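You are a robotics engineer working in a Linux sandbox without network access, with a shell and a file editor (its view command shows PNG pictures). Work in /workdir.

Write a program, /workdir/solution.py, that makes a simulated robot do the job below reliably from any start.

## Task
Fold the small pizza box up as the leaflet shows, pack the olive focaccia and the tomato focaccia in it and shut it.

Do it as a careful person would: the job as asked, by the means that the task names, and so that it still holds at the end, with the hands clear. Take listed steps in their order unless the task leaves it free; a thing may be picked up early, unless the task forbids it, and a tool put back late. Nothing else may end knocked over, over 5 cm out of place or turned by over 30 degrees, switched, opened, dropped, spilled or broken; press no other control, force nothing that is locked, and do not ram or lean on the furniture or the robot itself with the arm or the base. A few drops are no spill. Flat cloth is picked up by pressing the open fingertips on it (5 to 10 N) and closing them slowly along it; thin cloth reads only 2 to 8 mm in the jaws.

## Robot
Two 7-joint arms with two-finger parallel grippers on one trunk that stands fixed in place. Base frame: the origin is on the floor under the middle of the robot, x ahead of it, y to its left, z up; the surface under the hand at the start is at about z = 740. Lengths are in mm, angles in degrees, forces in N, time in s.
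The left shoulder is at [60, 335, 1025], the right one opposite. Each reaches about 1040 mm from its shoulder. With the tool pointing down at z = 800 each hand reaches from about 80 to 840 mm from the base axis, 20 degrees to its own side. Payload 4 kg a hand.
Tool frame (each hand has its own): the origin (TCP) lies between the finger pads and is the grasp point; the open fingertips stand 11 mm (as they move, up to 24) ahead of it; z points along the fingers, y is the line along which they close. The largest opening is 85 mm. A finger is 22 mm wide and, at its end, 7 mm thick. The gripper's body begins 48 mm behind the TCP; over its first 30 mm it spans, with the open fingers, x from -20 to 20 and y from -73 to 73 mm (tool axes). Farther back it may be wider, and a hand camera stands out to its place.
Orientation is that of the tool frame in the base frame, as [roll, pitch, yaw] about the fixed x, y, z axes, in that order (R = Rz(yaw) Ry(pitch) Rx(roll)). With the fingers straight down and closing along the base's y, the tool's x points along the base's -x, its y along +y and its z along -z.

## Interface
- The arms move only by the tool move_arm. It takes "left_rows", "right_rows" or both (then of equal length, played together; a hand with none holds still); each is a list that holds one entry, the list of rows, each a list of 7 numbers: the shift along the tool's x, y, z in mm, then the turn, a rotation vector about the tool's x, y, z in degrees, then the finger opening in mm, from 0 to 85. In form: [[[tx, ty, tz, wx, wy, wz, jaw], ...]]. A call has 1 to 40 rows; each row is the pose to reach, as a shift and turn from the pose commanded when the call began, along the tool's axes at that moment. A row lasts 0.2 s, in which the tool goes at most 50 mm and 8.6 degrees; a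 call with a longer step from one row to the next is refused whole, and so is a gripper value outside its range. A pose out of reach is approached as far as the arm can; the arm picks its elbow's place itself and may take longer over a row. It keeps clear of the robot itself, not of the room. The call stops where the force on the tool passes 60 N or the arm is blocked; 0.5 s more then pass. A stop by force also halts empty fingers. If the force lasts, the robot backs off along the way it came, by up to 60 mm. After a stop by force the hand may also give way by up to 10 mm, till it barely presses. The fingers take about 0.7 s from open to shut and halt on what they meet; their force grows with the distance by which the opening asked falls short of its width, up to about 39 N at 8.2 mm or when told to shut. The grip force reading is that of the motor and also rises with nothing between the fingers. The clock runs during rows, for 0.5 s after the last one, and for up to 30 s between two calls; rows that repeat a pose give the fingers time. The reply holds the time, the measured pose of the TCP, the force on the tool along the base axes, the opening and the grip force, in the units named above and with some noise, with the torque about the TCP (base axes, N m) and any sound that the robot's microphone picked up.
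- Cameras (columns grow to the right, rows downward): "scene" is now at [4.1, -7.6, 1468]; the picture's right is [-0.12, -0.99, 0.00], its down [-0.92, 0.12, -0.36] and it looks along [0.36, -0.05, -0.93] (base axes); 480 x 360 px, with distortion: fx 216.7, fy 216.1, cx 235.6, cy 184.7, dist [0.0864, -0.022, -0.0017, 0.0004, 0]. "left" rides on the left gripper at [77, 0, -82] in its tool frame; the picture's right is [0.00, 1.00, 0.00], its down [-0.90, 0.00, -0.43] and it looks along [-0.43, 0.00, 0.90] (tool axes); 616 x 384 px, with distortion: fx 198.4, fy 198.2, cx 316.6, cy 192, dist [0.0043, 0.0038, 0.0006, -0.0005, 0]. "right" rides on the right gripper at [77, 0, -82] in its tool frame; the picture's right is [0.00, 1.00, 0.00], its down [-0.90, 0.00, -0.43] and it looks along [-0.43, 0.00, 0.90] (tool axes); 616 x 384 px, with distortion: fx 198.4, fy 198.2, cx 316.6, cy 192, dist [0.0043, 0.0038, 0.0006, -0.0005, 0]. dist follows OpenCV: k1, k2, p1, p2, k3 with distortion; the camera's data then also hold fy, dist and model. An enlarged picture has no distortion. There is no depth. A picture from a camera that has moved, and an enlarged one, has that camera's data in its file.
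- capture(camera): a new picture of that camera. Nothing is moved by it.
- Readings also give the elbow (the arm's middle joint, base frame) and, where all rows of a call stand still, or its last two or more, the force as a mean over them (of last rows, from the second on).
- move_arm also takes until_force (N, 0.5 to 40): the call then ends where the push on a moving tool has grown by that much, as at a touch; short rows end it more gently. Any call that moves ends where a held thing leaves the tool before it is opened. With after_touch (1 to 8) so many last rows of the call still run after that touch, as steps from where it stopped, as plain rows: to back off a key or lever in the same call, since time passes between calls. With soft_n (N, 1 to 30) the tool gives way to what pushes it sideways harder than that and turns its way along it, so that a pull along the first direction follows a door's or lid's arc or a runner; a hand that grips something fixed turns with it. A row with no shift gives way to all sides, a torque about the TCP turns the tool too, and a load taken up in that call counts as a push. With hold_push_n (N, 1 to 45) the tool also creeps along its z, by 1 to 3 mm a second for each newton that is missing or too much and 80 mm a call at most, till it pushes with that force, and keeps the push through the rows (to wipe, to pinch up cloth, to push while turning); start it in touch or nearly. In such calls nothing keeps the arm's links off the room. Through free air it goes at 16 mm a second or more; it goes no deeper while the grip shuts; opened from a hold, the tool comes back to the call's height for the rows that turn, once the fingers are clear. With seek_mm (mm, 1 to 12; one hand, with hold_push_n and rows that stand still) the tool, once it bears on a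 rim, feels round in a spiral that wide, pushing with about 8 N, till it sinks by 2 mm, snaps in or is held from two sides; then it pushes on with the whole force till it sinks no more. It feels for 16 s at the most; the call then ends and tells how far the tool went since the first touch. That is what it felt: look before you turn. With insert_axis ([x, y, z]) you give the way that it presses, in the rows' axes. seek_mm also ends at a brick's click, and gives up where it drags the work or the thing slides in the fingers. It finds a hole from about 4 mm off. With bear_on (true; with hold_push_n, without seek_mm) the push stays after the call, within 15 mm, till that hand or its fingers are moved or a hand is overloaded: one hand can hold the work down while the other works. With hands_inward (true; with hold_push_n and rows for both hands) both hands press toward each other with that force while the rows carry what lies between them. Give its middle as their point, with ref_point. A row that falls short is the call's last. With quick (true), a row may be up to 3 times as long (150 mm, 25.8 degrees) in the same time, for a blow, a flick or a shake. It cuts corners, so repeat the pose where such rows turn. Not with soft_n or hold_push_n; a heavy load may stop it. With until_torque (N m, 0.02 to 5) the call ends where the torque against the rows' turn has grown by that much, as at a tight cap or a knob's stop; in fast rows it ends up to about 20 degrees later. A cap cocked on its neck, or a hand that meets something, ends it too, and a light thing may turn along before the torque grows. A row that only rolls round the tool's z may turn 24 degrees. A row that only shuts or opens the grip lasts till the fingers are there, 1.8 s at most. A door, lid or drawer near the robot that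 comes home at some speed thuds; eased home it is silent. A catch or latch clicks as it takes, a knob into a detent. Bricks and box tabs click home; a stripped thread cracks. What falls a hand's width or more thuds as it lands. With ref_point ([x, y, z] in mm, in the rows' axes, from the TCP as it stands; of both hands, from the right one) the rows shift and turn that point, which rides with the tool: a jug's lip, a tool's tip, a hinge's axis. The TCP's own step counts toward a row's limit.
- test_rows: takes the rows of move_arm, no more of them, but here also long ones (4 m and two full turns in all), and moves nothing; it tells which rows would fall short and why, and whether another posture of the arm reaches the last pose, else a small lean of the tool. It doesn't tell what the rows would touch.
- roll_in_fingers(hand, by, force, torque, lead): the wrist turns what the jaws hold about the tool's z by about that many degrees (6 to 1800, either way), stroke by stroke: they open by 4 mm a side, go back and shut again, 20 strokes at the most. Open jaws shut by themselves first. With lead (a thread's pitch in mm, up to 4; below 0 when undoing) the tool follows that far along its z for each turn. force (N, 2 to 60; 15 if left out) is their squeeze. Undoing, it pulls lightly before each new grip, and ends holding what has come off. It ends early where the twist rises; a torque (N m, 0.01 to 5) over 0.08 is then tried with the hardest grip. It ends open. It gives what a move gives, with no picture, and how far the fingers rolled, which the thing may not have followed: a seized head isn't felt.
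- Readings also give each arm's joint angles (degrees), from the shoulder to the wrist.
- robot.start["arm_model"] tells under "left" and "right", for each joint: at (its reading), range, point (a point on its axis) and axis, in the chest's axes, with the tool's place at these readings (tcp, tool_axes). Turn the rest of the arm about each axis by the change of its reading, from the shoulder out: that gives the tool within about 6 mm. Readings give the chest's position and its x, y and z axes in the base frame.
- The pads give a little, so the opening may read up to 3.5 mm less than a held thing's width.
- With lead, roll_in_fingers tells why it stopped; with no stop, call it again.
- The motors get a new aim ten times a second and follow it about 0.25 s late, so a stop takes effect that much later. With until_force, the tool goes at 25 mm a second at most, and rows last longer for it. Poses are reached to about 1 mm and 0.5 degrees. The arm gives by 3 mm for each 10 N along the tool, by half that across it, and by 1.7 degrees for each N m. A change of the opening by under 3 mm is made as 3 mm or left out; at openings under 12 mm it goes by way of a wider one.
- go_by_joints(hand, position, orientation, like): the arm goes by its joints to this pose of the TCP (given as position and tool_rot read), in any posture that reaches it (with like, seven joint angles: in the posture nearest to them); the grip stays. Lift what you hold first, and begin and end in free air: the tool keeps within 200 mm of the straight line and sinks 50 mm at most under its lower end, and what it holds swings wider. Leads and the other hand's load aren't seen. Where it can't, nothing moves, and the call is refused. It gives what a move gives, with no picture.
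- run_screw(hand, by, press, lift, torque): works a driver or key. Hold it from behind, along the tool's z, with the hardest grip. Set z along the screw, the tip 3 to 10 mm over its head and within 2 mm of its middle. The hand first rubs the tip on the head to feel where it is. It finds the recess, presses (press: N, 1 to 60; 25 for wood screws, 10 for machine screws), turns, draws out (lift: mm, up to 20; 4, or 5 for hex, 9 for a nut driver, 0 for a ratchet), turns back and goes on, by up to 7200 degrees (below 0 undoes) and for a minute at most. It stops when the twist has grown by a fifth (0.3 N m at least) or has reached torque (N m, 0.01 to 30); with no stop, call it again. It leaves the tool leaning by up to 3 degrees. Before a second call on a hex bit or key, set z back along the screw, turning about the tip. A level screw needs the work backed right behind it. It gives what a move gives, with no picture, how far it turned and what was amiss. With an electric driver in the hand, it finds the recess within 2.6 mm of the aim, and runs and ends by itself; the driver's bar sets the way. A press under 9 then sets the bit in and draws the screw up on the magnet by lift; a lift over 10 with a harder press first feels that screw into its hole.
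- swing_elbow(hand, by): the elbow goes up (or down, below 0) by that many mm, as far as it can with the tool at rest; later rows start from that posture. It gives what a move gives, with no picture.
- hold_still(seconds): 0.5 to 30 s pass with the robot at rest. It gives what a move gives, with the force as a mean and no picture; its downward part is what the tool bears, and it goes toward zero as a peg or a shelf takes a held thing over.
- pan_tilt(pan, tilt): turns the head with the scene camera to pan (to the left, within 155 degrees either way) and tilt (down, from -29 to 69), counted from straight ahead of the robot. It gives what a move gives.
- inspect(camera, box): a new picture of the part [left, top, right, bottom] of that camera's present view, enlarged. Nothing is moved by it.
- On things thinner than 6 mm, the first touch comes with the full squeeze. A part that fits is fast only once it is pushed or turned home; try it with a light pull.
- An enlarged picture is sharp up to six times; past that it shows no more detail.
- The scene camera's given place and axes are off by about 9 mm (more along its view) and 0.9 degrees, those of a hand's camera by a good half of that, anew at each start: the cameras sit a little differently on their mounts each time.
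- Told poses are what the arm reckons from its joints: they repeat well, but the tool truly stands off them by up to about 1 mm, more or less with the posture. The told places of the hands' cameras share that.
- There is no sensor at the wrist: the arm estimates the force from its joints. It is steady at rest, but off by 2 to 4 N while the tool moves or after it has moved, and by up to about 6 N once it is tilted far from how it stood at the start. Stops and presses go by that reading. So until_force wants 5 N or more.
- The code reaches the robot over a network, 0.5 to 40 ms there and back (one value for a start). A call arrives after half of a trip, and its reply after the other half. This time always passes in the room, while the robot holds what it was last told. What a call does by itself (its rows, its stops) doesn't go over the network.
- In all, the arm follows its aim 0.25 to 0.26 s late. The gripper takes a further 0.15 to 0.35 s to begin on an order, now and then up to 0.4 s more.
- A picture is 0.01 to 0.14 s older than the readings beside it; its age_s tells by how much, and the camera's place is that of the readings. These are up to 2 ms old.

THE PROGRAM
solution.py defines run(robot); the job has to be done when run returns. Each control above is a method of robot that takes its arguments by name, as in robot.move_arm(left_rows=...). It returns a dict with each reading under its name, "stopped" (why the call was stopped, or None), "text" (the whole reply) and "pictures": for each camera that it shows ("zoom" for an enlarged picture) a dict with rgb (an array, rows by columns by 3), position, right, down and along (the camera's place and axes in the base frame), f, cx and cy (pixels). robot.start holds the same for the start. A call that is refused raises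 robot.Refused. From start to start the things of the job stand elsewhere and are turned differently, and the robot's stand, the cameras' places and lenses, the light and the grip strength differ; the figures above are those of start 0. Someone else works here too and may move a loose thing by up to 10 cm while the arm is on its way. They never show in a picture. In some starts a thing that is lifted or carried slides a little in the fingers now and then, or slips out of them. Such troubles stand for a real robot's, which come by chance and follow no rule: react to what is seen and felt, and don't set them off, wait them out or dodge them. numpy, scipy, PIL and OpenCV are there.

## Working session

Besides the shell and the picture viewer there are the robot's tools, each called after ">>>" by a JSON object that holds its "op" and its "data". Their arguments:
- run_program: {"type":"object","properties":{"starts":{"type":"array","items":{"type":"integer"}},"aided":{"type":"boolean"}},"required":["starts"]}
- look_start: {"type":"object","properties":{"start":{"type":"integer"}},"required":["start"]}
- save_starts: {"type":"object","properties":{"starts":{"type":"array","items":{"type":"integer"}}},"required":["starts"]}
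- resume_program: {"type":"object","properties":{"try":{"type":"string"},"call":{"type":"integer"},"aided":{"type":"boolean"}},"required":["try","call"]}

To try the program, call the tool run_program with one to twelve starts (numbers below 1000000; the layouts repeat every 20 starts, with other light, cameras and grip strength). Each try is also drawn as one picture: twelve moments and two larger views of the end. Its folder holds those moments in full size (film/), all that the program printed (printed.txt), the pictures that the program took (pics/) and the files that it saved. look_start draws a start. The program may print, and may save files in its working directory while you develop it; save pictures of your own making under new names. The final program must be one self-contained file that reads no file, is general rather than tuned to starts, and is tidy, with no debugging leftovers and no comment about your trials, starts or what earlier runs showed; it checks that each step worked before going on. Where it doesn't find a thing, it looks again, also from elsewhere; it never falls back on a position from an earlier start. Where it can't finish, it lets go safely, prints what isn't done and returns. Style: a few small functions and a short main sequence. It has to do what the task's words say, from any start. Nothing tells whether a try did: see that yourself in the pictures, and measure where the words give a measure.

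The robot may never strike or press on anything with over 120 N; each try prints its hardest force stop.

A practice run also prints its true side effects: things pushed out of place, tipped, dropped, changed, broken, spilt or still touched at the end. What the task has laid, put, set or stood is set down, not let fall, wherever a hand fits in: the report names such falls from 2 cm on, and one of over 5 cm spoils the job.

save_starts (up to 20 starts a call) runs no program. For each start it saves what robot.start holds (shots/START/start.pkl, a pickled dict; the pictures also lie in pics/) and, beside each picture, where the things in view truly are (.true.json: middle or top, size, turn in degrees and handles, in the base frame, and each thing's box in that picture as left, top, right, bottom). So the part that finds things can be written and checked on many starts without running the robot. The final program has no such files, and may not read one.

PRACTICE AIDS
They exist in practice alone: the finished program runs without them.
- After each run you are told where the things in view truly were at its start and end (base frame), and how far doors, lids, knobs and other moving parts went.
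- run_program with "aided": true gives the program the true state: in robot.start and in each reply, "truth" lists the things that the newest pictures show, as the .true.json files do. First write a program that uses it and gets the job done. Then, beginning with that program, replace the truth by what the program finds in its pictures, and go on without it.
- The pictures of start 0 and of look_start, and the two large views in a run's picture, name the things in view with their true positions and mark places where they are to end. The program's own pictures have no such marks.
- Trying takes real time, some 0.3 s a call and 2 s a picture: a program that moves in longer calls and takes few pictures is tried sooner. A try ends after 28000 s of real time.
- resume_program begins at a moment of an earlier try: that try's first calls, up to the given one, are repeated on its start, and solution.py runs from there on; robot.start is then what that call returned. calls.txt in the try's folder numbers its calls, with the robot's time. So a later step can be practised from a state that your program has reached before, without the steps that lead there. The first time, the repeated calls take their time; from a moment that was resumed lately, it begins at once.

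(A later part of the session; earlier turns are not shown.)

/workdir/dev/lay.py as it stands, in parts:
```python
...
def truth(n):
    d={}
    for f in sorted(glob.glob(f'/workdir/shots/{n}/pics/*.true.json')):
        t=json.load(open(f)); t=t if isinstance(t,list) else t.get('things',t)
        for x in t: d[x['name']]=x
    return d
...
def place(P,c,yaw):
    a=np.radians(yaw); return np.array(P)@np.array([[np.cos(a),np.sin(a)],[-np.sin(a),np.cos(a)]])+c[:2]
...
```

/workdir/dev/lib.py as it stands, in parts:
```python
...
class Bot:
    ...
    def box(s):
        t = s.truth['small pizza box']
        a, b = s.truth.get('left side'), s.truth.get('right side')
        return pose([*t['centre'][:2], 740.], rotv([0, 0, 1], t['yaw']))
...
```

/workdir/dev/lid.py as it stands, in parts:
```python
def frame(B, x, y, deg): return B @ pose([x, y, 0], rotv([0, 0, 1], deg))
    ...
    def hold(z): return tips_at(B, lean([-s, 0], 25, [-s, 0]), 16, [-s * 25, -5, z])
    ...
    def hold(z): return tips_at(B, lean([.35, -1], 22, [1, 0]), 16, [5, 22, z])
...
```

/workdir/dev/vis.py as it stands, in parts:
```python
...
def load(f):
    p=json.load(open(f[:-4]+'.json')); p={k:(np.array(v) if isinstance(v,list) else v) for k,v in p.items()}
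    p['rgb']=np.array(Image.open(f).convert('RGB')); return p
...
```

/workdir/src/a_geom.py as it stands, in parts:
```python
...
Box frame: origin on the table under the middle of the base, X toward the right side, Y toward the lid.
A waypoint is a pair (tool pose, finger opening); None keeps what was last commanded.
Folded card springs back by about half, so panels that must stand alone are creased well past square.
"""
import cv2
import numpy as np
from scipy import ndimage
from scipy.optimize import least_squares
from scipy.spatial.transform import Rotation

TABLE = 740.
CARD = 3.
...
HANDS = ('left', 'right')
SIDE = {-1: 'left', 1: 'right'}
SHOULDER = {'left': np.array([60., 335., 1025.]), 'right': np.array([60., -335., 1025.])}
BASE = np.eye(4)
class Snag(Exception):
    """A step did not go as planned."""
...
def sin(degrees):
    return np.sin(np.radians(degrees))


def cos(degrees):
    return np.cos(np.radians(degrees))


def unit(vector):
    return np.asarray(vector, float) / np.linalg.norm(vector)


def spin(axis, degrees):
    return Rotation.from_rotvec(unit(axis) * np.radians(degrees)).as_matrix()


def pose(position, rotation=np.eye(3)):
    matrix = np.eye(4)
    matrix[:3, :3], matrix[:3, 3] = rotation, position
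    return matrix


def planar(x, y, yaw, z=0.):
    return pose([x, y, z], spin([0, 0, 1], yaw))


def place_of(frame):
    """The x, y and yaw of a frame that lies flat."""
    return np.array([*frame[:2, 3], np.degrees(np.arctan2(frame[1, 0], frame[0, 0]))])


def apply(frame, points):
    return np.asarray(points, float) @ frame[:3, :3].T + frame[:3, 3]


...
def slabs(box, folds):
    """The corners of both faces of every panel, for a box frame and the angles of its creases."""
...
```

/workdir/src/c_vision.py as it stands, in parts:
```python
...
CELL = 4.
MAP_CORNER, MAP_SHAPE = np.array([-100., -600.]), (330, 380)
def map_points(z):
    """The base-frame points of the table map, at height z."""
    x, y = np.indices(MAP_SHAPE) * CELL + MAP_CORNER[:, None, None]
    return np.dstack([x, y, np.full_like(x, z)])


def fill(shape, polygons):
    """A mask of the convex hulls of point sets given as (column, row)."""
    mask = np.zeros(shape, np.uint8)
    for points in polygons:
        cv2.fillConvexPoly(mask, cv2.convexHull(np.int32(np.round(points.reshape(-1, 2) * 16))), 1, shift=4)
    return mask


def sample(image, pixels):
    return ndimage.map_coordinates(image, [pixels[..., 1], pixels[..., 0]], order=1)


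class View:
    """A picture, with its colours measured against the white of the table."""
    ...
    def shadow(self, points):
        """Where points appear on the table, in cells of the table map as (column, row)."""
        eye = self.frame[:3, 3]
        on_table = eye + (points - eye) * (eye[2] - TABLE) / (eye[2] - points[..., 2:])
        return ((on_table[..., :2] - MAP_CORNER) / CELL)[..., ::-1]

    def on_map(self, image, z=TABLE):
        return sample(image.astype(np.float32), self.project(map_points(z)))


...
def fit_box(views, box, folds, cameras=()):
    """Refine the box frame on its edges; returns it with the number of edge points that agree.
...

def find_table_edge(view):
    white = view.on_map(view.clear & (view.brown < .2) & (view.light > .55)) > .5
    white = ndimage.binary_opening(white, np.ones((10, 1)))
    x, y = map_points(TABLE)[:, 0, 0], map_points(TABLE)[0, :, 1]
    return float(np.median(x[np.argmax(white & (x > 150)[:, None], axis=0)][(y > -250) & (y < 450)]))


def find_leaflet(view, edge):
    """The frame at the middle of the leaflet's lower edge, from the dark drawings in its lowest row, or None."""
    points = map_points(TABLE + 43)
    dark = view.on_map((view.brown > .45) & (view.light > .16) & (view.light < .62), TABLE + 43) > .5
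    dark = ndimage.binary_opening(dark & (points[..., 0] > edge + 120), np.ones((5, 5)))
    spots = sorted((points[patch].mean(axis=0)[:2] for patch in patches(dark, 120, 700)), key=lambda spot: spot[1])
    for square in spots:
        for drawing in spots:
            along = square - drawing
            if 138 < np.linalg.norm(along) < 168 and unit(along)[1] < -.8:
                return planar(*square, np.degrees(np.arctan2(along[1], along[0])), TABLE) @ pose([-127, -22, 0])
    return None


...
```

```bash
cd /workdir; cat dev/lay.py dev/t1.py dev/vis.py dev/mont.py dev/p.sh; ls shots/0 shots/0/pics; python3 -c "
import json
d=json.load(open([f for f in __import__('glob').glob('shots/0/pics/*scene*true.json')][0]))
for t in (d if isinstance(d,list) else d.get('things',d)):
    s=json.dumps(t); print(s[:260])
" | cut -c1-260 | head -30; ls runs | tail -8; ls runs/040_start8
```

```text
import json,glob,numpy as np,cv2
def truth(n):
    d={}
    for f in sorted(glob.glob(f'/workdir/shots/{n}/pics/*.true.json')):
        t=json.load(open(f)); t=t if isinstance(t,list) else t.get('things',t)
        for x in t: d[x['name']]=x
    return d
HALF=[(0,-185),(33,-185),(33,-188),(66,-188),(66,-185),(83.5,-185),(87,-137.5),(127.5,-137.5),(136.5,-118),(138.5,-78),(138.5,78.5),(136,114),(126,134.5),(88,134.5),(91,138),(98.5,142),(109.5,153),(117.5,165),(125.3,182),(125.3,261),(85,277),(79.5,284),(67.5,324.5),(0,324.5)]
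OUT=np.array(HALF+[(-x,y) for x,y in HALF[::-1]],float)
def place(P,c,yaw):
    a=np.radians(yaw); return np.array(P)@np.array([[np.cos(a),np.sin(a)],[-np.sin(a),np.cos(a)]])+c[:2]
def rect(t): w,h=np.array(t['size'][:2])/2; return place([(-w,-h),(w,-h),(w,h),(-w,h)],np.array(t['centre']),t['yaw'])
if __name__=='__main__':
    o=np.full((4*250,5*300,3),255,np.uint8)
    for n in range(20):
        d=truth(n); ox,oy=n%5*300,n//5*250
        px=lambda P:np.int32(np.c_[ox+170-P[:,1]*.24,oy+270-P[:,0]*.24])
        b=d['small pizza box']; cv2.polylines(o,[px(place(OUT,np.array(b['centre']),b['yaw']))],True,(30,90,160))
        for k,c in (('focaccia board',(0,140,0)),('pizza box leaflet',(0,0,255)),('small yellow t-shirt',(0,200,200))):
            if k in d and 'size' in d[k]: cv2.polylines(o,[px(rect(d[k]))],True,c)
        for x in (300,500,700,900): cv2.line(o,*px(np.array([[x,10.],[x,-10]])),(0,0,0))
        cv2.putText(o,str(n),(ox+5,oy+240),0,.6,(0,0,0)); cv2.rectangle(o,(ox,oy),(ox+300,oy+250),(200,200,200))
        l=d.get('pizza box leaflet'); print(n,l and (l['centre'],l['size'],l['yaw'],l['tilt']),[k for k in d if 'pizza' not in k and 'foca' not in k])
    cv2.imwrite('/tmp/m.png',o)
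import sys,pickle,time; sys.path.insert(0,'/workdir/dev')
from lay import truth
exec(open('/workdir/src/a_geom.py').read()+open('/workdir/src/c_vision.py').read())
np.set_printoptions(precision=1,suppress=True,linewidth=200)
for n in range(20):
    s=pickle.load(open(f'/workdir/shots/{n}/start.pkl','rb')); d=truth(n); t0=time.time()
    V={c:View(p) for c,p in s['pictures'].items()}
    t=d['small pizza box']; T=np.array([*t['centre'][:2],t['yaw']])
    B=search_box([V['scene']],planar(500,150,0,TABLE),{},400,range(-180,180,5)); e0=place_of(B)-T
    B1,k1=fit_box([V['left'],V['right']],B,{})
    B2,k2=fit_box(list(V.values()),B1,{},[[v] for v in V.values()])
    edge=find_table_edge(V['scene'])
    L=[find_leaflet(V[c],edge) for c in ('scene','left')]
    lt=d.get('pizza box leaflet'); lt=lt and place_of(planar(*lt['centre'][:2],lt['yaw'])@pose([210,-96.5,0]))
    print(n,e0,place_of(B1)-T,k1,place_of(B2)-T,k2,'edge',edge,*[None if l is None else place_of(l@pose([210,0,0])).round() for l in L],lt,f'{time.time()-t0:.1f}s')
    out=[]
    for c in ('scene','right'):
        for name,F in find_focaccias(V[c],768,(500,-100),300):
            t=d.get(name+' focaccia'); e=t and place_of(F)-[*t['centre'][:2],t['yaw']]
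            if t: e[2]=(e[2]+90)%180-90
            out.append(f'{c[0]}{name[0]}{e}')
    print('     ',*out)
import json, numpy as np, cv2
from PIL import Image
def load(f):
    p=json.load(open(f[:-4]+'.json')); p={k:(np.array(v) if isinstance(v,list) else v) for k,v in p.items()}
    p['rgb']=np.array(Image.open(f).convert('RGB')); return p
def project(p,P):
    d=np.asarray(P,float)-p['position']; z=d@p['along']; x=d@p['right']/z; y=d@p['down']/z
    if p.get('dist') is not None:
        k1,k2,p1,p2,k3=p['dist']; r=x*x+y*y; g=1+k1*r+k2*r*r+k3*r**3
        x,y=x*g+2*p1*x*y+p2*(r+2*x*x), y*g+p1*(r+2*y*y)+2*p2*x*y
    return np.stack([p['cx']+p['f']*x,p['cy']+p.get('fy',p['f'])*y],-1)
def rect(p,c,yaw,xr,yr,s,z=743):
    X,Y=np.meshgrid(np.arange(xr[0],xr[1],1/s),np.arange(yr[1],yr[0],-1/s)); a=np.radians(yaw)
    P=np.stack([c[0]+X*np.cos(a)-Y*np.sin(a),c[1]+X*np.sin(a)+Y*np.cos(a),np.full_like(X,z)],-1)
    uv=project(p,P).astype(np.float32)
    return cv2.remap(p['rgb'],uv[...,0],uv[...,1],cv2.INTER_CUBIC)
import sys,glob
from PIL import Image, ImageDraw
# usage: mont.py run pattern cols [scale] [first] [last]
run=sorted(glob.glob(f'/workdir/runs/{int(sys.argv[1]):03d}_*'))[0] if sys.argv[1].isdigit() else sorted(glob.glob('/workdir/runs/*'))[int(sys.argv[1][1:] or 1)*-1]
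fs=sorted(glob.glob(f'{run}/pics/*{sys.argv[2]}*.png')) if sys.argv[2]!='film' else sorted(glob.glob(f'{run}/film/*.png'))
cols=int(sys.argv[3]); sc=float(sys.argv[4]) if len(sys.argv)>4 else 1
a=int(sys.argv[5]) if len(sys.argv)>5 else 0; e=int(sys.argv[6]) if len(sys.argv)>6 else None
fs=fs[a:e]
ims=[Image.open(f) for f in fs]
ims=[i.resize((int(i.width*sc),int(i.height*sc)),Image.LANCZOS) for i in ims]
w=max(i.width for i in ims); h=max(i.height for i in ims)
W=Image.new('RGB',(w*cols,h*((len(ims)+cols-1)//cols)))
for k,(i,f) in enumerate(zip(ims,fs)):
    W.paste(i,((k%cols)*w,(k//cols)*h)); d=ImageDraw.Draw(W); d.rectangle([(k%cols)*w,(k//cols)*h,(k%cols)*w+70,(k//cols)*h+12],fill='black'); d.text(((k%cols)*w+2,(k//cols)*h),f.split('/')[-1][:-4],fill='yellow')
W.save('/tmp/m.png'); print(run,len(ims),W.size)
#!/bin/bash
cd /workdir; cat $(ls -d runs/* | tail -1)/printed.txt | cut -c1-${1:-230}
shots/0:
pics
start.pkl

shots/0/pics:
000_left.json
000_left.png
000_left.true.json
000_right.json
000_right.png
000_right.true.json
000_scene.json
000_scene.png
000_scene.true.json
{"name": "small pizza box", "centre": [488.0, 159.0, 741.0], "size": [178.0, 163.0, 3.0], "yaw": -106.0, "tilt": 0, "foot_top_z": [740.0, 743.0], "box": [146, 116, 205, 160]}
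{"name": "olive focaccia", "centre": [357.0, -179.0, 758.0], "size": [46.0, 110.0, 19.0], "yaw": 36.0, "tilt": 0, "foot_top_z": [749.0, 768.0], "box": [258, 143, 288, 171]}
{"name": "small pizza box inside", "top": [490.0, 159.0, 743.0], "size": [151.0, 126.0], "yaw": -106.0}
{"name": "tomato focaccia", "centre": [423.0, -127.0, 758.0], "size": [46.0, 110.0, 19.0], "yaw": 40.0, "tilt": 0, "foot_top_z": [749.0, 768.0], "box": [241, 129, 269, 156]}
{"name": "focaccia board", "centre": [390.0, -153.0, 744.0], "size": [170.0, 160.0, 9.0], "yaw": 38.0, "tilt": 0, "foot_top_z": [740.0, 749.0], "box": [232, 123, 296, 181]}
{"name": "small pizza box front wall", "centre": [386.0, 189.0, 741.0], "moves": "turns", "axis": [0.28, 0.96, 0.0], "pivot": [410.0, 182.0, 741.0], "now": -0.0, "shut_open": [90.0, 0.0], "box": [142, 154, 195, 173]}
{"name": "small pizza box wall top", "centre": [359.0, 196.0, 741.0], "moves": "turns", "axis": [0.28, 0.96, 0.0], "pivot": [363.0, 195.0, 741.0], "now": -0.0, "shut_open": [90.0, 0.0], "box": [143, 166, 191, 174]}
{"name": "small pizza box inner wall", "centre": [333.0, 204.0, 741.0], "handles": [[318.0, 208.0, 741.0]], "moves": "turns", "axis": [0.28, 0.96, 0.0], "pivot": [356.0, 197.0, 741.0], "now": 0.0, "shut_open": [90.0, 0.0], "box": [140, 167, 191, 186]}
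{"name": "small pizza box right front ear", "centre": [354.0, 80.0, 741.0], "handles": [[333.0, 90.0, 741.0]], "moves": "turns", "axis": [0.28, 0.96, 0.0], "pivot": [382.0, 71.0, 741.0], "now": -0.0, "shut_open": [90.0, 0.0], "box": [192, 159, 208, 176]}
{"name": "small pizza box left front ear", "centre": [416.0, 298.0, 741.0], "handles": [[392.0, 295.0, 741.0]], "moves": "turns", "axis": [0.28, 0.96, 0.0], "pivot": [445.0, 291.0, 741.0], "now": -0.0, "shut_open": [90.0, 0.0], "box": [131, 150, 146, 167]}
{"name": "small pizza box right side", "centre": [457.0, 50.0, 741.0], "moves": "turns", "axis": [-0.96, 0.28, 0.0], "pivot": [464.0, 74.0, 741.0], "now": 0.0, "shut_open": [90.0, 0.0], "box": [195, 123, 217, 162]}
{"name": "small pizza box left side", "centre": [520.0, 269.0, 741.0], "moves": "turns", "axis": [0.96, -0.28, 0.0], "pivot": [513.0, 245.0, 741.0], "now": 0.0, "shut_open": [90.0, 0.0], "box": [133, 115, 159, 153]}
{"name": "small pizza box back wall", "centre": [591.0, 130.0, 741.0], "moves": "turns", "axis": [-0.28, -0.96, 0.0], "pivot": [567.0, 137.0, 741.0], "now": -0.0, "shut_open": [90.0, 0.0], "box": [159, 105, 207, 122]}
{"name": "small pizza box right back ear", "centre": [559.0, 21.0, 741.0], "handles": [[580.0, 19.0, 741.0]], "moves": "turns", "axis": [-0.28, -0.96, 0.0], "pivot": [532.0, 28.0, 741.0], "now": 0.0, "shut_open": [90.0, 0.0], "box": [205, 111, 218, 125]}
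{"name": "small pizza box left back ear", "centre": [621.0, 239.0, 741.0], "handles": [[639.0, 224.0, 741.0]], "moves": "turns", "axis": [-0.28, -0.96, 0.0], "pivot": [595.0, 248.0, 741.0], "now": 0.0, "shut_open": [90.0, 0.0], "box": [147, 104, 162, 117]}
{"name": "small yellow t-shirt", "centre": [648.0, -411.0, 772.0], "corners": [[547.0, -360.0, 744.0], [695.0, -528.0, 748.0], [747.0, -455.0, 742.0], [577.0, -311.0, 743.0]], "top_z": 851.0, "own_corners": [[569.0, -415.0, 741.0], [641.0, -407.0, 741.0], [697
036_start8
037_start8
038_start8
039_start0
039_start3
039_start8
040_start8
041_start18
calls.txt
cmdlog.txt
film
film.png
pics
printed.txt
solution.py
```

View /workdir/start0/pics/000_scene.png

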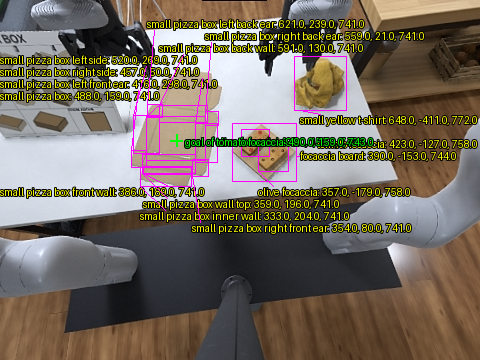

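```bash
cd /workdir; python3 dev/lay.py > /tmp/lay.txt; python3 - <<'P'
import sys; sys.path.insert(0,'dev')
from lay import *
E=[230,322,230,222,248,278,211,230,278,315,274,237,322,274,267,278,237,322,237,267]
for n in range(20):
    d=truth(n); b=d['small pizza box']; bo=d['focaccia board']; l=d.get('pizza box leaflet'); s=d.get('small yellow t-shirt')
    c=l and place([(210,-96.5)],np.array(l['centre']),l['yaw'])[0].round()
    print(n,'edge',E[n],'box',[int(v) for v in b['centre'][:2]],int(b['yaw']),'board',[int(v) for v in bo['centre'][:2]],int(bo['yaw']),'leaf',c,l and int(l['yaw']),'shirt',s and [int(v) for v in s['centre'][:2]])
P
cat runs/040_start8/printed.txt | cut -c1-170; cat runs/035_start8/printed.txt | head -12 | cut -c1-170
```

```text
0 edge 230 box [488, 159] -106 board [390, -153] 38 leaf None None shirt [648, -411]
1 edge 322 box [502, 124] -93 board [579, -184] -161 leaf None None shirt None
2 edge 230 box [379, 154] -54 board [466, -157] 37 leaf None None shirt None
3 edge 222 box [376, 197] -10 board [356, -92] 68 leaf [619. 358.] -97 shirt None
4 edge 248 box [423, 143] -4 board [531, -160] 168 leaf None None shirt None
5 edge 278 box [478, 105] -86 board [515, -144] 178 leaf None None shirt None
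6 edge 211 box [435, 308] -107 board [387, 5] -85 leaf [531. 462.] -91 shirt None
7 edge 230 box [410, 212] -69 board [512, -45] -90 leaf None None shirt None
8 edge 278 box [515, 166] -92 board [564, -106] 92 leaf None None shirt [698, -411]
9 edge 315 box [505, 229] -94 board [596, -28] 76 leaf [673. 384.] -85 shirt None
10 edge 274 box [479, 183] -127 board [502, -198] -134 leaf None None shirt None
11 edge 237 box [509, 207] -79 board [571, -138] 75 leaf None None shirt [698, -360]
12 edge 322 box [525, 173] -107 board [588, -187] -132 leaf None None shirt None
13 edge 274 box [436, 177] 20 board [421, -184] -67 leaf None None shirt None
14 edge 267 box [484, 198] -117 board [579, -189] 109 leaf None None shirt None
154[ear] box=[404,142,741],-90,0 FW=89 IW=89 LBE=72 LFE=90 LLW=104 LS=89 LF=59 RBE=172 RLW=92 RS=90 WT=90 |r F=[0,1,-1]
155[ear rest] RBE=96
160[ear] box=[404,143,741],-90,0 LBE=170 RBE=95 |l F=[0,1,2]
161[ear rest] LBE=94
165[pinched 3.2] box=[409,142,741],-90,0 LF=88 |l F=[8,0,1] e=[5,0,3]
166[raise] LF=68 BW=13 L=16 |l F=[5,2,1] e=[2,0,3]
167[raise] BW=26 L=30 LF=47 |l F=[0,2,-1]
168[raise] BW=55 L=27 LF=31 |l F=[1,5,-3]
169[raise] BW=86 LLW=103 L=20 LF=18 |l F=[0,7,-2]
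173[back rest] box=[410,142,741],-90,0 BW=42 L=11 LF=44
   (left tool)
180[placed] box=[406,160,741],-81,0 BW=40 L=10 |r F=[-3,-1,-1]
182[packed] 
187[placed]  |r F=[-3,0,10] e=[0,1,6]
189[packed] 
191[over wall] 
193[wall top] box=[406,160,742],-81,0 |r F=[0,0,20] e=[1,2,10]
195[upright] BW=82 IW=88 L=20 WT=91 |l F=[2,1,1]
196[down] BW=91 L=23 |l F=[2,2,1]
197[down] L=34 |l F=[1,0,2]
198[down] L=44 |l F=[2,0,1]
199[down] L=53 |l F=[2,1,2]
200[vee] L=64 |l F=[4,1,1]
201[hand off] box=[405,160,741],-81,0 LF=40
204[flap] BW=86 L=66 LF=71 |l F=[4,1,4] e=[2,0,2] |r F=[-4,0,-2] e=[-2,0,-1]
205[flap] LF=107 |l F=[4,1,5] e=[2,0,3] |r F=[-4,0,-2] e=[-2,-1,-1]
206[tuck] BW=88 L=70 LF=110 |l F=[6,0,5] e=[2,0,2] |r F=[-3,-1,-2]
207[tuck] BW=89 L=74 |l F=[4,2,4] e=[1,0,2] |r F=[-4,-1,-1]
208[tuck] BW=88 L=80 LF=105 |l F=[4,1,6] e=[2,0,2] |r F=[-4,-1,-2]
209[tuck] box=[406,160,741],-81,0 LBE=93 L=84 LF=96 RBE=93 |l F=[5,3,6] e=[2,1,3] |r F=[-6,-2,-2] e=[-2,0,-1]
210[tuck] box=[402,160,741],-81,0 LBE=89 L=93 LF=87 RBE=90 |l F=[1,0,1] |r F=[-2,-1,0]
211[flap off]  |l F=[1,0,2]
212[left off] 
213[pressed] LS=90 L=95 LF=85 |r F=[-2,-2,11] e=[0,1,5]
214[free] 
215[later] 
101[seat] box=[512,168,741],-92,0 FW=90 IW=90 LBE=72 LFE=91 LS=89 RBE=74 RFE=91 RS=89 WT=89 |r F=[-4,-7,21] e=[2,0,15]
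ight_grasp_force: 18.6
right_joint angles: [43.1, 57.3, -23.4, 61.6, 22.0, 64.8, 22.1]
right_elbow: [320.9, -92.9, 1253.9]
right joints allow a turn about the tool's z of: [230.0, -170.0]
chest position: [-0.4, -0.2, 1024.7]
chest axes: [[1.0, 0.0, 0.0004], [0.0, 1.0, 0.0003], [-0.0004, -0.0003, 1.0]]
head pan, tilt: [0.1, 58.0]
102[seated] box=[511,168,742],-92,0 FW=89 LFE=90 RFE=90
105[moved] box=[401,149,743],-90,0 FW=90 IW=91 WT=90 |r F=[-2,1,-1]
116[lifted] box=[401,149,742],-90,0 FW=89 IW=89 RLW=45 |l F=[-2,6,31] e=[4,1,20] |r F=[-4,-14,5] e=[1,-11,2]
118[over] RLW=155 |r F=[-4,-6,7] e=[1,-3,5]Traceback (most recent call last):
  File "<stdin>", line 5, in <module>
KeyError: 'focaccia board'
```

View /tmp/m.png

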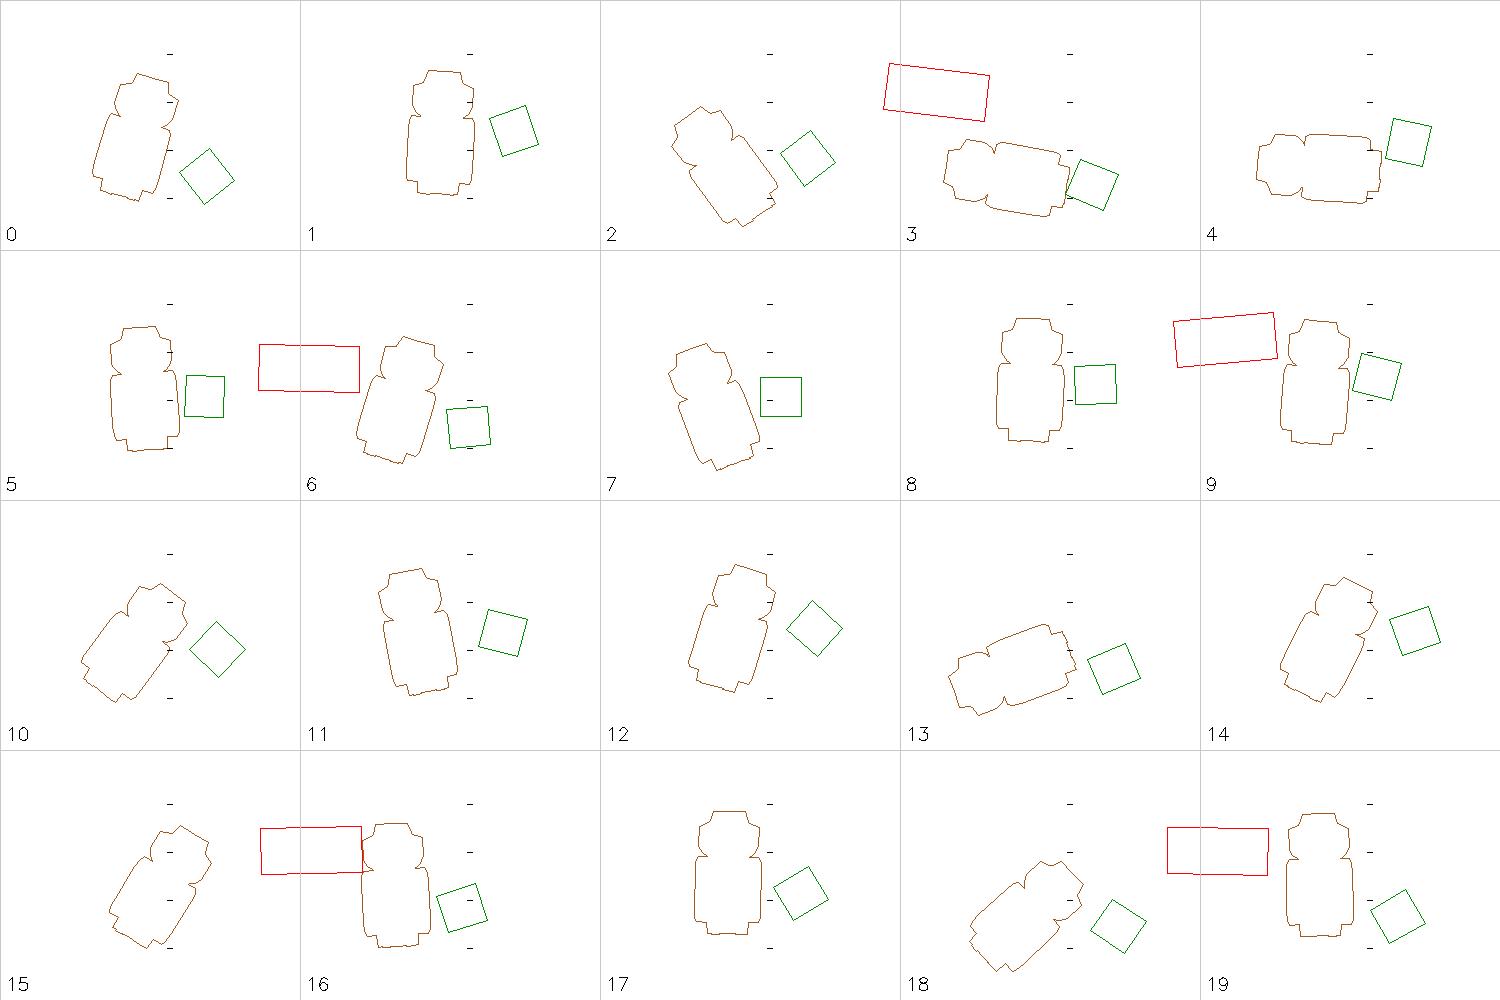

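```bash
cd /workdir; cat > dev/t2.py <<'P'
import sys,pickle,time; sys.path.insert(0,'/workdir/dev')
from lay import truth
exec(open('/workdir/src/a_geom.py').read()+open('/workdir/src/c_vision.py').read())
ims=[]
for n in range(20):
    s=pickle.load(open(f'/workdir/shots/{n}/start.pkl','rb')); d=truth(n)
    V={c:View(p) for c,p in s['pictures'].items()}
    edge=find_table_edge(V['scene'])
    L=[find_leaflet(V[c],edge) for c in ('scene','left')]
    print(n,edge,*[None if l is None else place_of(l@pose([210,0,0])).round().astype(int) for l in L],s['head pan, tilt'])
    if n in (2,4,7,11,12,13,17,14): ims.append(cv2.resize(s['pictures']['scene']['rgb'][:240,:360],None,fx=1,fy=1))
cv2.imwrite('/tmp/m.png',np.vstack([np.hstack(ims[:4]),np.hstack(ims[4:])])[...,::-1])
P
python3 dev/t2.py
```

```text
0 236.0 [555 356 -95] [538 350 -95] [-7.2, 68.8]
1 336.0 [ 592  332 -107] [ 584  329 -106] [10.1, 60.5]
2 232.0 None None [-5.0, 68.8]
3 228.0 [614 354 -99] [622 362 -99] [1.8, 64.2]
4 272.0 None None [-1.8, 58.5]
5 280.0 [ 639  371 -112] [ 627  370 -111] [2.6, 67.4]
6 220.0 [519 471 -93] [538 459 -92] [35.9, 55.8]
7 224.0 None [1097  157  -75] [1.7, 68.8]
8 296.0 [646 385 -84] [619 375 -83] [0.1, 58.0]
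9 320.0 [664 403 -88] [683 391 -87] [16.0, 55.0]
10 280.0 None None [-3.7, 55.9]
11 264.0 [ 593  418 -107] None [12.8, 50.8]
12 324.0 None None [-5.5, 55.3]
13 276.0 None None [-7.7, 63.6]
14 272.0 [647 343 -90] None [6.3, 57.2]
15 284.0 [577 276 -94] [563 280 -94] [-0.2, 57.8]
16 224.0 [626 480 -90] [609 450 -90] [18.9, 56.2]
17 272.0 [623 373 -98] [631 374 -98] [-10.8, 63.4]
18 236.0 [667 397 -85] [630 364 -85] [4.6, 58.5]
19 264.0 [603 422 -94] [609 428 -91] [-4.4, 59.3]
```

View /tmp/m.png

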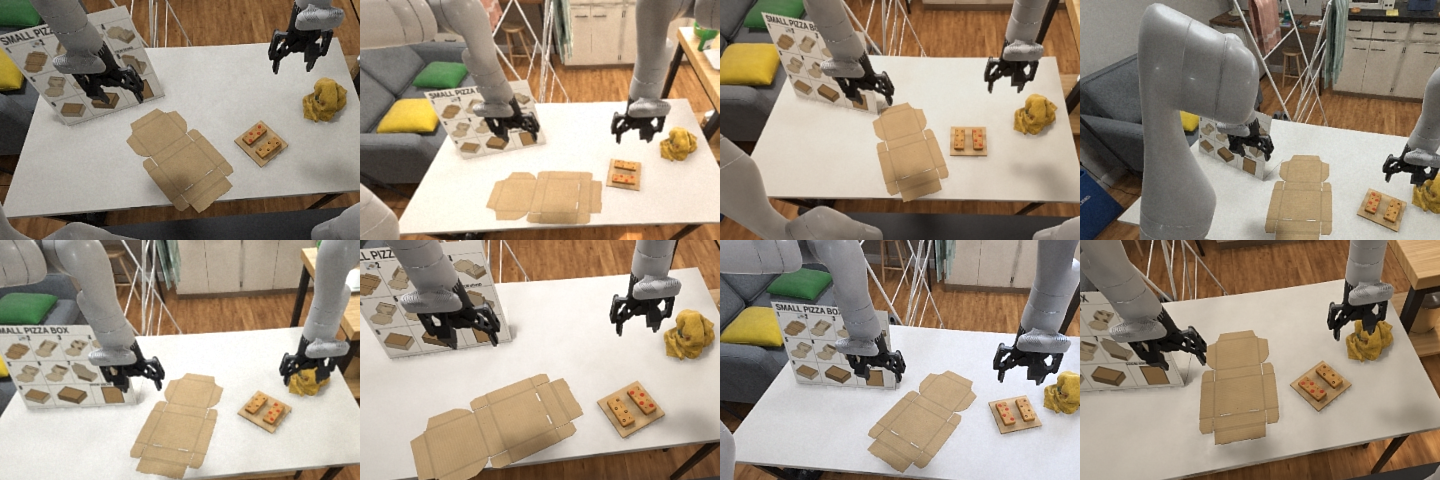

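```bash
cd /workdir; cat > src/b_arms.py <<'P'


# ---------------------------------------------------------------- moving

DOWN = np.diag([1., -1., -1.])
# The camera's bearing is kept within a full turn from this one, so that the wrist never winds past its stop.
LEAST_BEARING = {'left': -220., 'right': -140.}
CLEAR_HEIGHT = TABLE + 140


def lean(toward, degrees, camera):
    """A tool rotation: fingers down, the wrist leaning toward one (x, y) direction, the camera toward another."""
    z = -unit([*toward, 0]) * sin(degrees) - [0, 0, cos(degrees)]
    x = unit([*camera, 0] - z * (z[:2] @ camera))
    return np.column_stack([x, np.cross(z, x), z])


def tip(jaw):
    """How far the fingertips stand ahead of the TCP."""
    return np.sqrt(57 ** 2 - (jaw / 2 - 5.5) ** 2) - 32.7


def tips_at(frame, rotation, jaw, point, offset=(0, 0)):
    """The waypoint that puts the middle of the fingertips, offset along the tool's x and y, at a point of a frame."""
    return frame @ pose(point - rotation @ [*offset, tip(jaw)], rotation), jaw


def pad_at(frame, rotation, jaw, point, toward):
    """The waypoint that puts the end of the pad that lies toward an (x, y) direction at a point of a frame."""
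    return tips_at(frame, rotation, jaw, point, (0, np.sign(rotation[:2, 1] @ toward) * jaw / 2))


def shifted(waypoint, shift):
    return pose(shift) @ waypoint[0], waypoint[1]


def with_jaw(waypoint, jaw):
    return waypoint[0], jaw


def to_coordinates(hand, tool):
    """Position, tilt from straight down (a rotation vector) and the camera's bearing, in mm and degrees."""
    axis = np.cross([0, 0, -1], tool[:3, 2])
    tilt = axis / max(np.linalg.norm(axis), 1e-9) * np.degrees(np.arctan2(np.linalg.norm(axis), -tool[2, 2]))
    x, y, _ = Rotation.from_rotvec(-tilt, degrees=True).apply(tool[:3, 0].copy())
    least = LEAST_BEARING[hand]
    return np.array([*tool[:3, 3], *tilt[:2], (np.degrees(np.arctan2(y, x)) - least) % 360 + least])


def from_coordinates(values):
    tilt = Rotation.from_rotvec([*values[3:5], 0], degrees=True).as_matrix()
    return pose(values[:3], tilt @ spin([0, 0, 1], values[5]) @ DOWN)


def step_between(start, end):
    """The shift and the turn that lead from one tool pose to another, in the axes of the first."""
    change = np.linalg.inv(start) @ end
    return change[:3, 3], Rotation.from_matrix(change[:3, :3]).as_rotvec(degrees=True)


class Arms:
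    """Both arms, moved along waypoints."""

    def __init__(self, robot):
        self.robot, self.state = robot, robot.start
        self.goal = {hand: (self.tool(hand), min(85., self.opening(hand))) for hand in HANDS}

    def tool(self, hand):
        rotation = Rotation.from_euler('xyz', self.state[f'{hand}_tool_rot'], degrees=True)
        return pose(self.state[f'{hand}_position'], rotation.as_matrix())

    def force(self, hand):
        return np.array(self.state[f'{hand}_contact_force'])

    def opening(self, hand):
        return float(self.state[f'{hand}_opening'])

    def lifted(self, hand, height=CLEAR_HEIGHT):
        return shifted(self.goal[hand], [0, 0, max(0, height - self.goal[hand][0][2, 3])])

    def wait(self, seconds):
        self.state = self.robot.hold_still(seconds=seconds)

    def divide(self, ways, step, turn):
        """Cut the waypoints of the hands into rows of at most step mm and turn degrees, played together."""
        rows, last = [], dict(self.goal)
        for index in range(max(map(len, ways.values()))):
            ends = {hand: way[min(index, len(way) - 1)] for hand, way in ways.items()}
            spans = {hand: (to_coordinates(hand, last[hand][0]), to_coordinates(hand, ends[hand][0])) for hand in ways}
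            count = int(np.ceil(max(max(np.linalg.norm((b - a)[:3]) / step, np.linalg.norm((b - a)[3:]) / turn, .1)
                                    for a, b in spans.values()) - 1e-6))
            rows += [{hand: (from_coordinates(a + (b - a) * k / count), ends[hand][1]) for hand, (a, b) in spans.items()}
                     for k in range(1, count + 1)]
            last = ends
        return rows

    def send(self, rows, **options):
        """Play as many rows as fit into one call; returns their number."""
        steps = {hand: [] for hand in rows[0]}
        for row in rows[:40]:
            moves = {hand: step_between(self.goal[hand][0], tool) for hand, (tool, _) in row.items()}
            if max(np.linalg.norm(turn) for _, turn in moves.values()) > 160:
                break
            for hand, (shift, turn) in moves.items():
                steps[hand].append([float(value) for value in (*shift, *turn, row[hand][1])])
        self.state = self.robot.move_arm(**{f'{hand}_rows': [rows] for hand, rows in steps.items()}, **options)
        count = min(map(len, steps.values()))
        self.goal.update(rows[count - 1])
        return count

    def go(self, ways, step=45., turn=8., **options):
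        """Move the hands along their waypoints. With until_force, tells whether a touch ended the move."""
        rows = self.divide(ways, step, turn)
        while rows:
            count = self.send(rows, **options)
            stop, short = self.state['stopped'], re.search(r'.*(reach|short).*', self.state['text'])
            if not stop and not short:
                rows = rows[count:]
                continue
            meant = dict(self.goal)
            self.goal.update({hand: (self.tool(hand), meant[hand][1]) for hand in (HANDS if stop else ways)})
            if stop and 'held thing left' in stop:
                rest = rows[int(re.search(r'row (\d+)', stop)[1]) - 1:]
                rows = self.divide({hand: [row.get(hand, meant[hand]) for row in rest] for hand in HANDS}, step, turn)
            elif stop and 'changed by as much' in stop:
                return True
            else:
                raise Snag(stop or short[0])
        return False

    def move(self, hand, way, **options):
        return self.go({hand: way}, **options)

    def press(self, hand, hold, force, bias=(0, 0, 0)):
        """Press on the card at hold(height), using the give of the arm; returns how far the fingers carried it."""
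        def sunk(depth):
            to_shoulder = unit((SHOULDER[hand] - hold(5)[0][:3, 3]) * [1, 1, 0])
            return shifted(hold(5), to_shoulder * depth / 4 - [0, 0, depth])

        self.move(hand, [hold(8), sunk(10)], step=7)
        depth = np.clip(10 * force / max(self.force(hand)[2], 8), 6, 28)
        self.move(hand, [shifted(sunk(depth), bias)], step=5)
        return (self.tool(hand) - hold(5)[0])[:3, 3] * [1, 1, 0]
P
python3 - <<'P'
import re
s=open('/workdir/src/a_geom.py').read()
s=s.replace("import cv2\n","import re\n\nimport cv2\n").replace("from scipy.spatial.transform import Rotation\n","from scipy.spatial.transform import Rotation\nfrom scipy.stats import siegelslopes\n")
s=s.replace("A waypoint is a pair (tool pose, finger opening); None keeps what was last commanded.","A waypoint is a pair (tool pose, finger opening).")
open('/workdir/src/a_geom.py','w').write(s.rstrip()+'\n')
s=open('/workdir/src/c_vision.py').read()
a=s.index('def find_table_edge'); b=s.index('def find_leaflet')
s=s[:a]+'''def find_table_edge(view):
    """A frame on the near edge of the table, its x pointing onto the table."""
    white = view.on_map(view.clear & (view.brown < .2) & (view.light > .55)) > .5
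    white = ndimage.binary_opening(white, np.ones((10, 1)))
    x, y = map_points(TABLE)[:, 0, 0], map_points(TABLE)[0, :, 1]
    first = x[np.argmax(white & (x > 150)[:, None], axis=0)]
    usable = (first > 160) & (first < 420) & (y > -450) & (y < 550)
    slope, offset = siegelslopes(first[usable], y[usable])
    return planar(offset, 0, -np.degrees(np.arctan(slope)), TABLE)


def depth_on_table(edge, points):
    return apply(np.linalg.inv(edge), points)[..., 0]


'''+s[b:]
s=s.replace("dark & (points[..., 0] > edge + 120)","dark & (abs(depth_on_table(edge, points) - 380) < 260)")
open('/workdir/src/c_vision.py','w').write('\n\n'+s.strip()+'\n')
P
cat > src/d_plan.py <<'P'


# ---------------------------------------------------------------- making room

ARM_REACH = 735.
# Balls that cover a hand and its camera, as (x, y, z, radius) in the tool frame.
HAND_BALLS = np.array([(77, -28, -82, 24), (77, 28, -82, 24), (0, -38, -65, 32), (0, 38, -65, 32), (0, 0, -130, 50),
                       (0, 0, -210, 50), (0, 0, -310, 50)], float)


def carried(places, points):
    """Where points of the box frame lie, for each of an array of places (x, y, yaw) of the box."""
    x, y, yaw = np.moveaxis(places[..., None, :], -1, 0)
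    u, v, z = np.transpose(points)[:3]
    return np.stack([x + u * cos(yaw) - v * sin(yaw), y + u * sin(yaw) + v * cos(yaw), TABLE + z + 0 * x], -1)


def footprint(folds):
    """Points round the outside of the box."""
    corners = np.concatenate([slab[0] for slab in slabs(BASE, folds)])
    hull = cv2.convexHull(np.float32(corners[:, :2]))[:, 0]
    return np.array([(x, y, 0) for start, end in zip(hull, np.roll(hull, -1, 0))
                     for x, y in np.linspace(start, end, 2 + int(np.linalg.norm(end - start) / 30))[1:]])


def grid(*axes):
    return np.stack(np.meshgrid(*axes), -1).reshape(-1, len(axes))


class Room:
    """What stands round the box: the table's edge, the leaflet and anything else that is not white."""

    def __init__(self, view, edge, leaflet, corners):
        self.edge, self.leaflet = edge, leaflet
        own = cv2.dilate(fill(MAP_SHAPE, [view.shadow(slab) for slab in corners]), np.ones((5, 5)))
        clutter = (view.on_map(view.card) > .3) & (own == 0) & (depth_on_table(edge, map_points(TABLE)) > 20)
        self.distance = CELL * ndimage.distance_transform_edt(~ndimage.binary_opening(clutter, np.ones((5, 5))))

    def clearance(self, points):
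        cells = ((points[..., :2] - MAP_CORNER) / CELL)[..., ::-1]
        gap = np.hypot(sample(self.distance, cells), 3 * np.maximum(points[..., 2] - TABLE - 30, 0))
        if self.leaflet is None:
            return gap
        x, y, z = np.moveaxis(apply(np.linalg.inv(self.leaflet), points), -1, 0)
        beyond = np.stack([abs(x) - 210, np.maximum(z * sin(27) - y * cos(27), y - 193), z - 265])
        return np.minimum(gap, np.linalg.norm(np.maximum(beyond, 0), axis=0) + np.minimum(beyond.max(axis=0), 0))

    def margins(self, places, folds, poses, supports):
        """The spare room, in mm, of the box, the hands at their poses, the arms' reach and the points to be borne."""
        spare = [self.clearance(carried(places, footprint(folds))),
                 depth_on_table(self.edge, carried(places, supports))]
        for hand, (tool, jaw) in poses:
            balls = np.vstack([[(0, side * jaw / 2, tip(jaw) - 15, 17) for side in (-1, 1)], HAND_BALLS])
            centres = carried(places, apply(tool, balls[:, :3]))
            spare += [self.clearance(centres) - balls[:, 3], centres[..., 0] - balls[:, 3] - 95,
                      ARM_REACH - np.linalg.norm(centres[:, -1:] - SHOULDER[hand], axis=-1)]
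        return np.array([part.min(axis=-1) for part in spare])

    def discomfort(self, places, *work):
        return np.sum(np.maximum(30 - self.margins(places, *work), 0) ** 3, axis=0) / 100 + abs(places[:, 2] + 90)

    def best_place(self, box, *work):
        """The place (x, y, yaw) of the box that leaves the hands most room for the work."""
        places = grid(np.arange(340, 580, 8), np.arange(0, 360, 8), np.arange(-114, -65, 4))
        travel = np.linalg.norm(places[:, :2] - box[:2, 3], axis=1)
        return places[np.argmin(self.discomfort(places, *work) + travel / 20)]

    def next_place(self, box, folds, goal):
        """The end of the next straight stroke on a way to the goal that keeps clear of everything."""
        start = place_of(box)
        start[2] = (start[2] - goal[2] + 180) % 360 + goal[2] - 180
        shifts = np.arange(-120, 121, 20)
        vias = np.vstack([goal, grid(shifts + (start[0] + goal[0]) / 2, shifts + (start[1] + goal[1]) / 2,
                                     np.linspace(start[2], goal[2], 5))])
        ways = np.concatenate([np.linspace(start + 0 * vias, vias, 9), np.linspace(vias, goal + 0 * vias, 9)[1:]])
        lengths = np.linalg.norm(np.diff(ways, axis=0) * [1, 1, 4], axis=-1)
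        spare = np.minimum(self.clearance(carried(ways[1:], footprint(folds))).min(axis=-1),
                           depth_on_table(self.edge, carried(ways[1:], [(0, 0, 0)]))[..., 0] - 60)
        via = vias[np.argmin(np.sum(lengths * (1 + (np.maximum(22 - spare, 0) / 6) ** 2), axis=0) + 60 * np.any(vias != goal, axis=1))]
        return start + (via - start) / max(1, abs(via[2] - start[2]) / 40)
P
cat > dev/t3.py <<'P'
import sys,pickle,time; sys.path.insert(0,'/workdir/dev')
from lay import truth
exec(''.join(open(f'/workdir/src/{f}.py').read() for f in ('a_geom','b_arms','c_vision','d_plan')))
np.set_printoptions(precision=0,suppress=True,linewidth=200)
def flat(cam,t):
    P=[]
    for s,h in SIDE.items():
        P+=[(h,tips_at(BASE,lean([s,0],5,[0,1]),50,[s*122,0,0])),(h,tips_at(BASE,lean([s,0],24,[0,1]),50,[s*45,0,15])),(h,tips_at(BASE,lean([s,0],22,[s,0]),70,[-s*5,0,0]))]
        P+=[(h,tips_at(BASE,lean([s,0],t,[s*cam[0],cam[1]]),0,[s*120,e*112,17])) for e in (-1,1)]
    return P+[('right',tips_at(BASE,lean([0,-1],5,[-1,0]),50,[0,-170,0])),('right',tips_at(BASE,lean([0,-1],33,[-1,0]),85,[0,-45,60]))]
def tray():
    P=[]
    for s,h in SIDE.items():
        P+=[(h,tips_at(BASE,lean([s,0],5,[0,1]),50,[s*109,222,0])),(h,tips_at(BASE,lean([s,0],24,[0,1]),50,[s*45,222,15])),(h,tips_at(BASE,lean([s,0],22,[s,0]),70,[s*10,222,0]))]
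    return P+[('left',tips_at(BASE,lean([0,1],5,[-1,0]),50,[0,309,0])),('left',tips_at(BASE,lean([-1,0],15,[-1,0]),80,[-10,284,14])),('right',tips_at(BASE,lean([0,-1],6,[0,-1]),30,[0,-114,85]))]
for n in range(20):
    s=pickle.load(open(f'/workdir/shots/{n}/start.pkl','rb')); d=truth(n); t0=time.time()
    V={c:View(p) for c,p in s['pictures'].items()}
    t=d['small pizza box']; B=planar(*t['centre'][:2],t['yaw'],TABLE)
    B,k=fit_box(list(V.values()),B,{},[[v] for v in V.values()])
    edge=find_table_edge(V['scene'])
    L=find_leaflet(V['left'],edge)
    if L is None: L=find_leaflet(V['scene'],edge)
    R=Room(V['scene'],edge,L,slabs(B,{}))
    out=f'{n} {place_of(edge)[::2]} {None if L is None else place_of(L@pose([210,0,0]))}'
    for cam,tt in (((0,1),30),((0,1),5),((1,0),3)):
        w=({},flat(cam,tt),[(0,-190,0)]); g=R.best_place(B,*w); m=R.margins(g[None],*w)[:,0]; out+=f' |{g} {m.min():.0f}#{m.argmin()}'
    b=B; k=0; worst=99
    while np.abs(place_of(b)-g).max()>1 and k<8:
        p=R.next_place(b,{},g); worst=min(worst,R.clearance(carried(np.linspace(place_of(b),p,10)[1:],footprint({}))).min()); b=planar(*p,TABLE); k+=1
    F={'left side':90,'right side':90,'front wall':90,'wall top':90,'inner wall':90,**{f'{a} {e} ear':90 for a in HANDS for e in ('front','back')}}
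    w=(F,tray(),[(0,-100,0)]); g=R.best_place(b,*w); m=R.margins(g[None],*w)[:,0]
    print(out,f'strokes {k} {worst:.0f} tray {g} {m.min():.0f}#{m.argmin()}',f'{time.time()-t0:.0f}s')
P
python3 dev/t3.py
```

```text
0 [224.   0.] [533. 354. -96.] |[ 548   72 -114] 24#14 |[484 120 -90] 29#14 |[500 104 -98] 26#0 strokes 1 26 tray [396 128 -90] 29#22 1s
1 [321.  -0.] [ 585.  342. -106.] |[524  64 -86] 10#14 |[540  88 -90] 28#1 |[ 540   88 -102] 21#14 strokes 1 23 tray [436   8 -66] 23#22 1s
2 [220.   0.] None |[444 152 -90] 34#1 |[444 152 -90] 34#1 |[444 152 -90] 34#1 strokes 1 40 tray [404 160 -90] 30#22 1s
3 [220.   0.] [617. 362. -98.] |[436 184 -86] 24#0 |[436 176 -90] 26#1 |[444 192 -90] 32#0 strokes 3 0 tray [396 152 -90] 28#2 1s
4 [272.   0.] None |[492 144 -90] 30#1 |[492 144 -90] 30#1 |[492 144 -90] 30#1 strokes 3 15 tray [404 160 -90] 30#22 1s
5 [268.   0.] [ 625.  369. -111.] |[484 120 -98] 25#14 |[492 128 -90] 34#1 |[492 120 -90] 27#17 strokes 1 38 tray [396 128 -90] 28#1 1s
6 [220.   0.] [538. 465. -92.] |[ 556  208 -114] 14#16 |[508 248 -94] 24#14 |[ 548  232 -102] 23#14 strokes 1 25 tray [396 224 -90] 28#0 1s
7 [219.   0.] None |[436 232 -90] 29#1 |[436 232 -90] 29#1 |[436 232 -90] 29#1 strokes 1 44 tray [412 208 -90] 29#19 1s
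8 [272.   0.] [627. 387. -84.] |[492 160 -94] 24#17 |[516 168 -90] 31#17 |[492 168 -90] 30#1 strokes 1 53 tray [412 184 -90] 27#22 1s
9 [320.   0.] [677. 389. -87.] |[516 232 -86] 4#14 |[ 532  232 -102] 19#14 |[524 232 -94] 14#1 strokes 1 27 tray [428 248 -98] 9#1 1s
10 [276.   0.] [681. 458. -94.] |[500 192 -90] 34#1 |[500 192 -90] 34#1 |[500 192 -90] 34#1 strokes 1 34 tray [412 192 -90] 29#22 1s
11 [271.  -1.] [ 607.  433. -108.] |[500 152 -90] 30#14 |[508 192 -90] 28#14 |[492 168 -90] 29#1 strokes 1 21 tray [412 192 -90] 29#22 1s
12 [320.   0.] None |[540 176 -90] 30#1 |[540 176 -90] 30#1 |[540 176 -90] 30#1 strokes 1 98 tray [436   8 -66] 23#22 1s
13 [280.   0.] None |[500 168 -90] 28#0 |[500 168 -90] 28#0 |[500 168 -90] 28#0 strokes 4 21 tray [412 192 -90] 29#22 1s
14 [264.   0.] [656. 497. -91.] |[484 200 -90] 30#1 |[484 200 -90] 30#1 |[484 200 -90] 30#1 strokes 1 70 tray [412 200 -90] 31#22 1s
15 [280.   0.] [576. 290. -93.] |[492  24 -90] 22#1 |[500  64 -90] 27#14 |[500  32 -90] 28#14 strokes 1 38 tray [404   8 -74] 25#22 1s
16 [216.   0.] [613. 453. -90.] |[428 288 -86] 20#17 |[428 296 -90] 22#1 |[436 296 -90] 26#0 strokes 2 6 tray [372 280 -94] 25#2 1s
17 [268.   0.] [629. 380. -98.] |[492 152 -98] 22#14 |[516 160 -90] 27#14 |[492 184 -90] 28#14 strokes 1 52 tray [404 168 -90] 31#2 1s
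18 [228.   0.] [649. 372. -86.] |[444 208 -90] 26#1 |[452 208 -90] 34#1 |[452 208 -90] 34#1 strokes 2 34 tray [404 176 -90] 30#2 1s
19 [268.   0.] [608. 430. -92.] |[508 176 -90] 28#14 |[532 200 -90] 32#31 |[532 168 -90] 33#14 strokes 1 50 tray [412 192 -90] 29#22 1s
```

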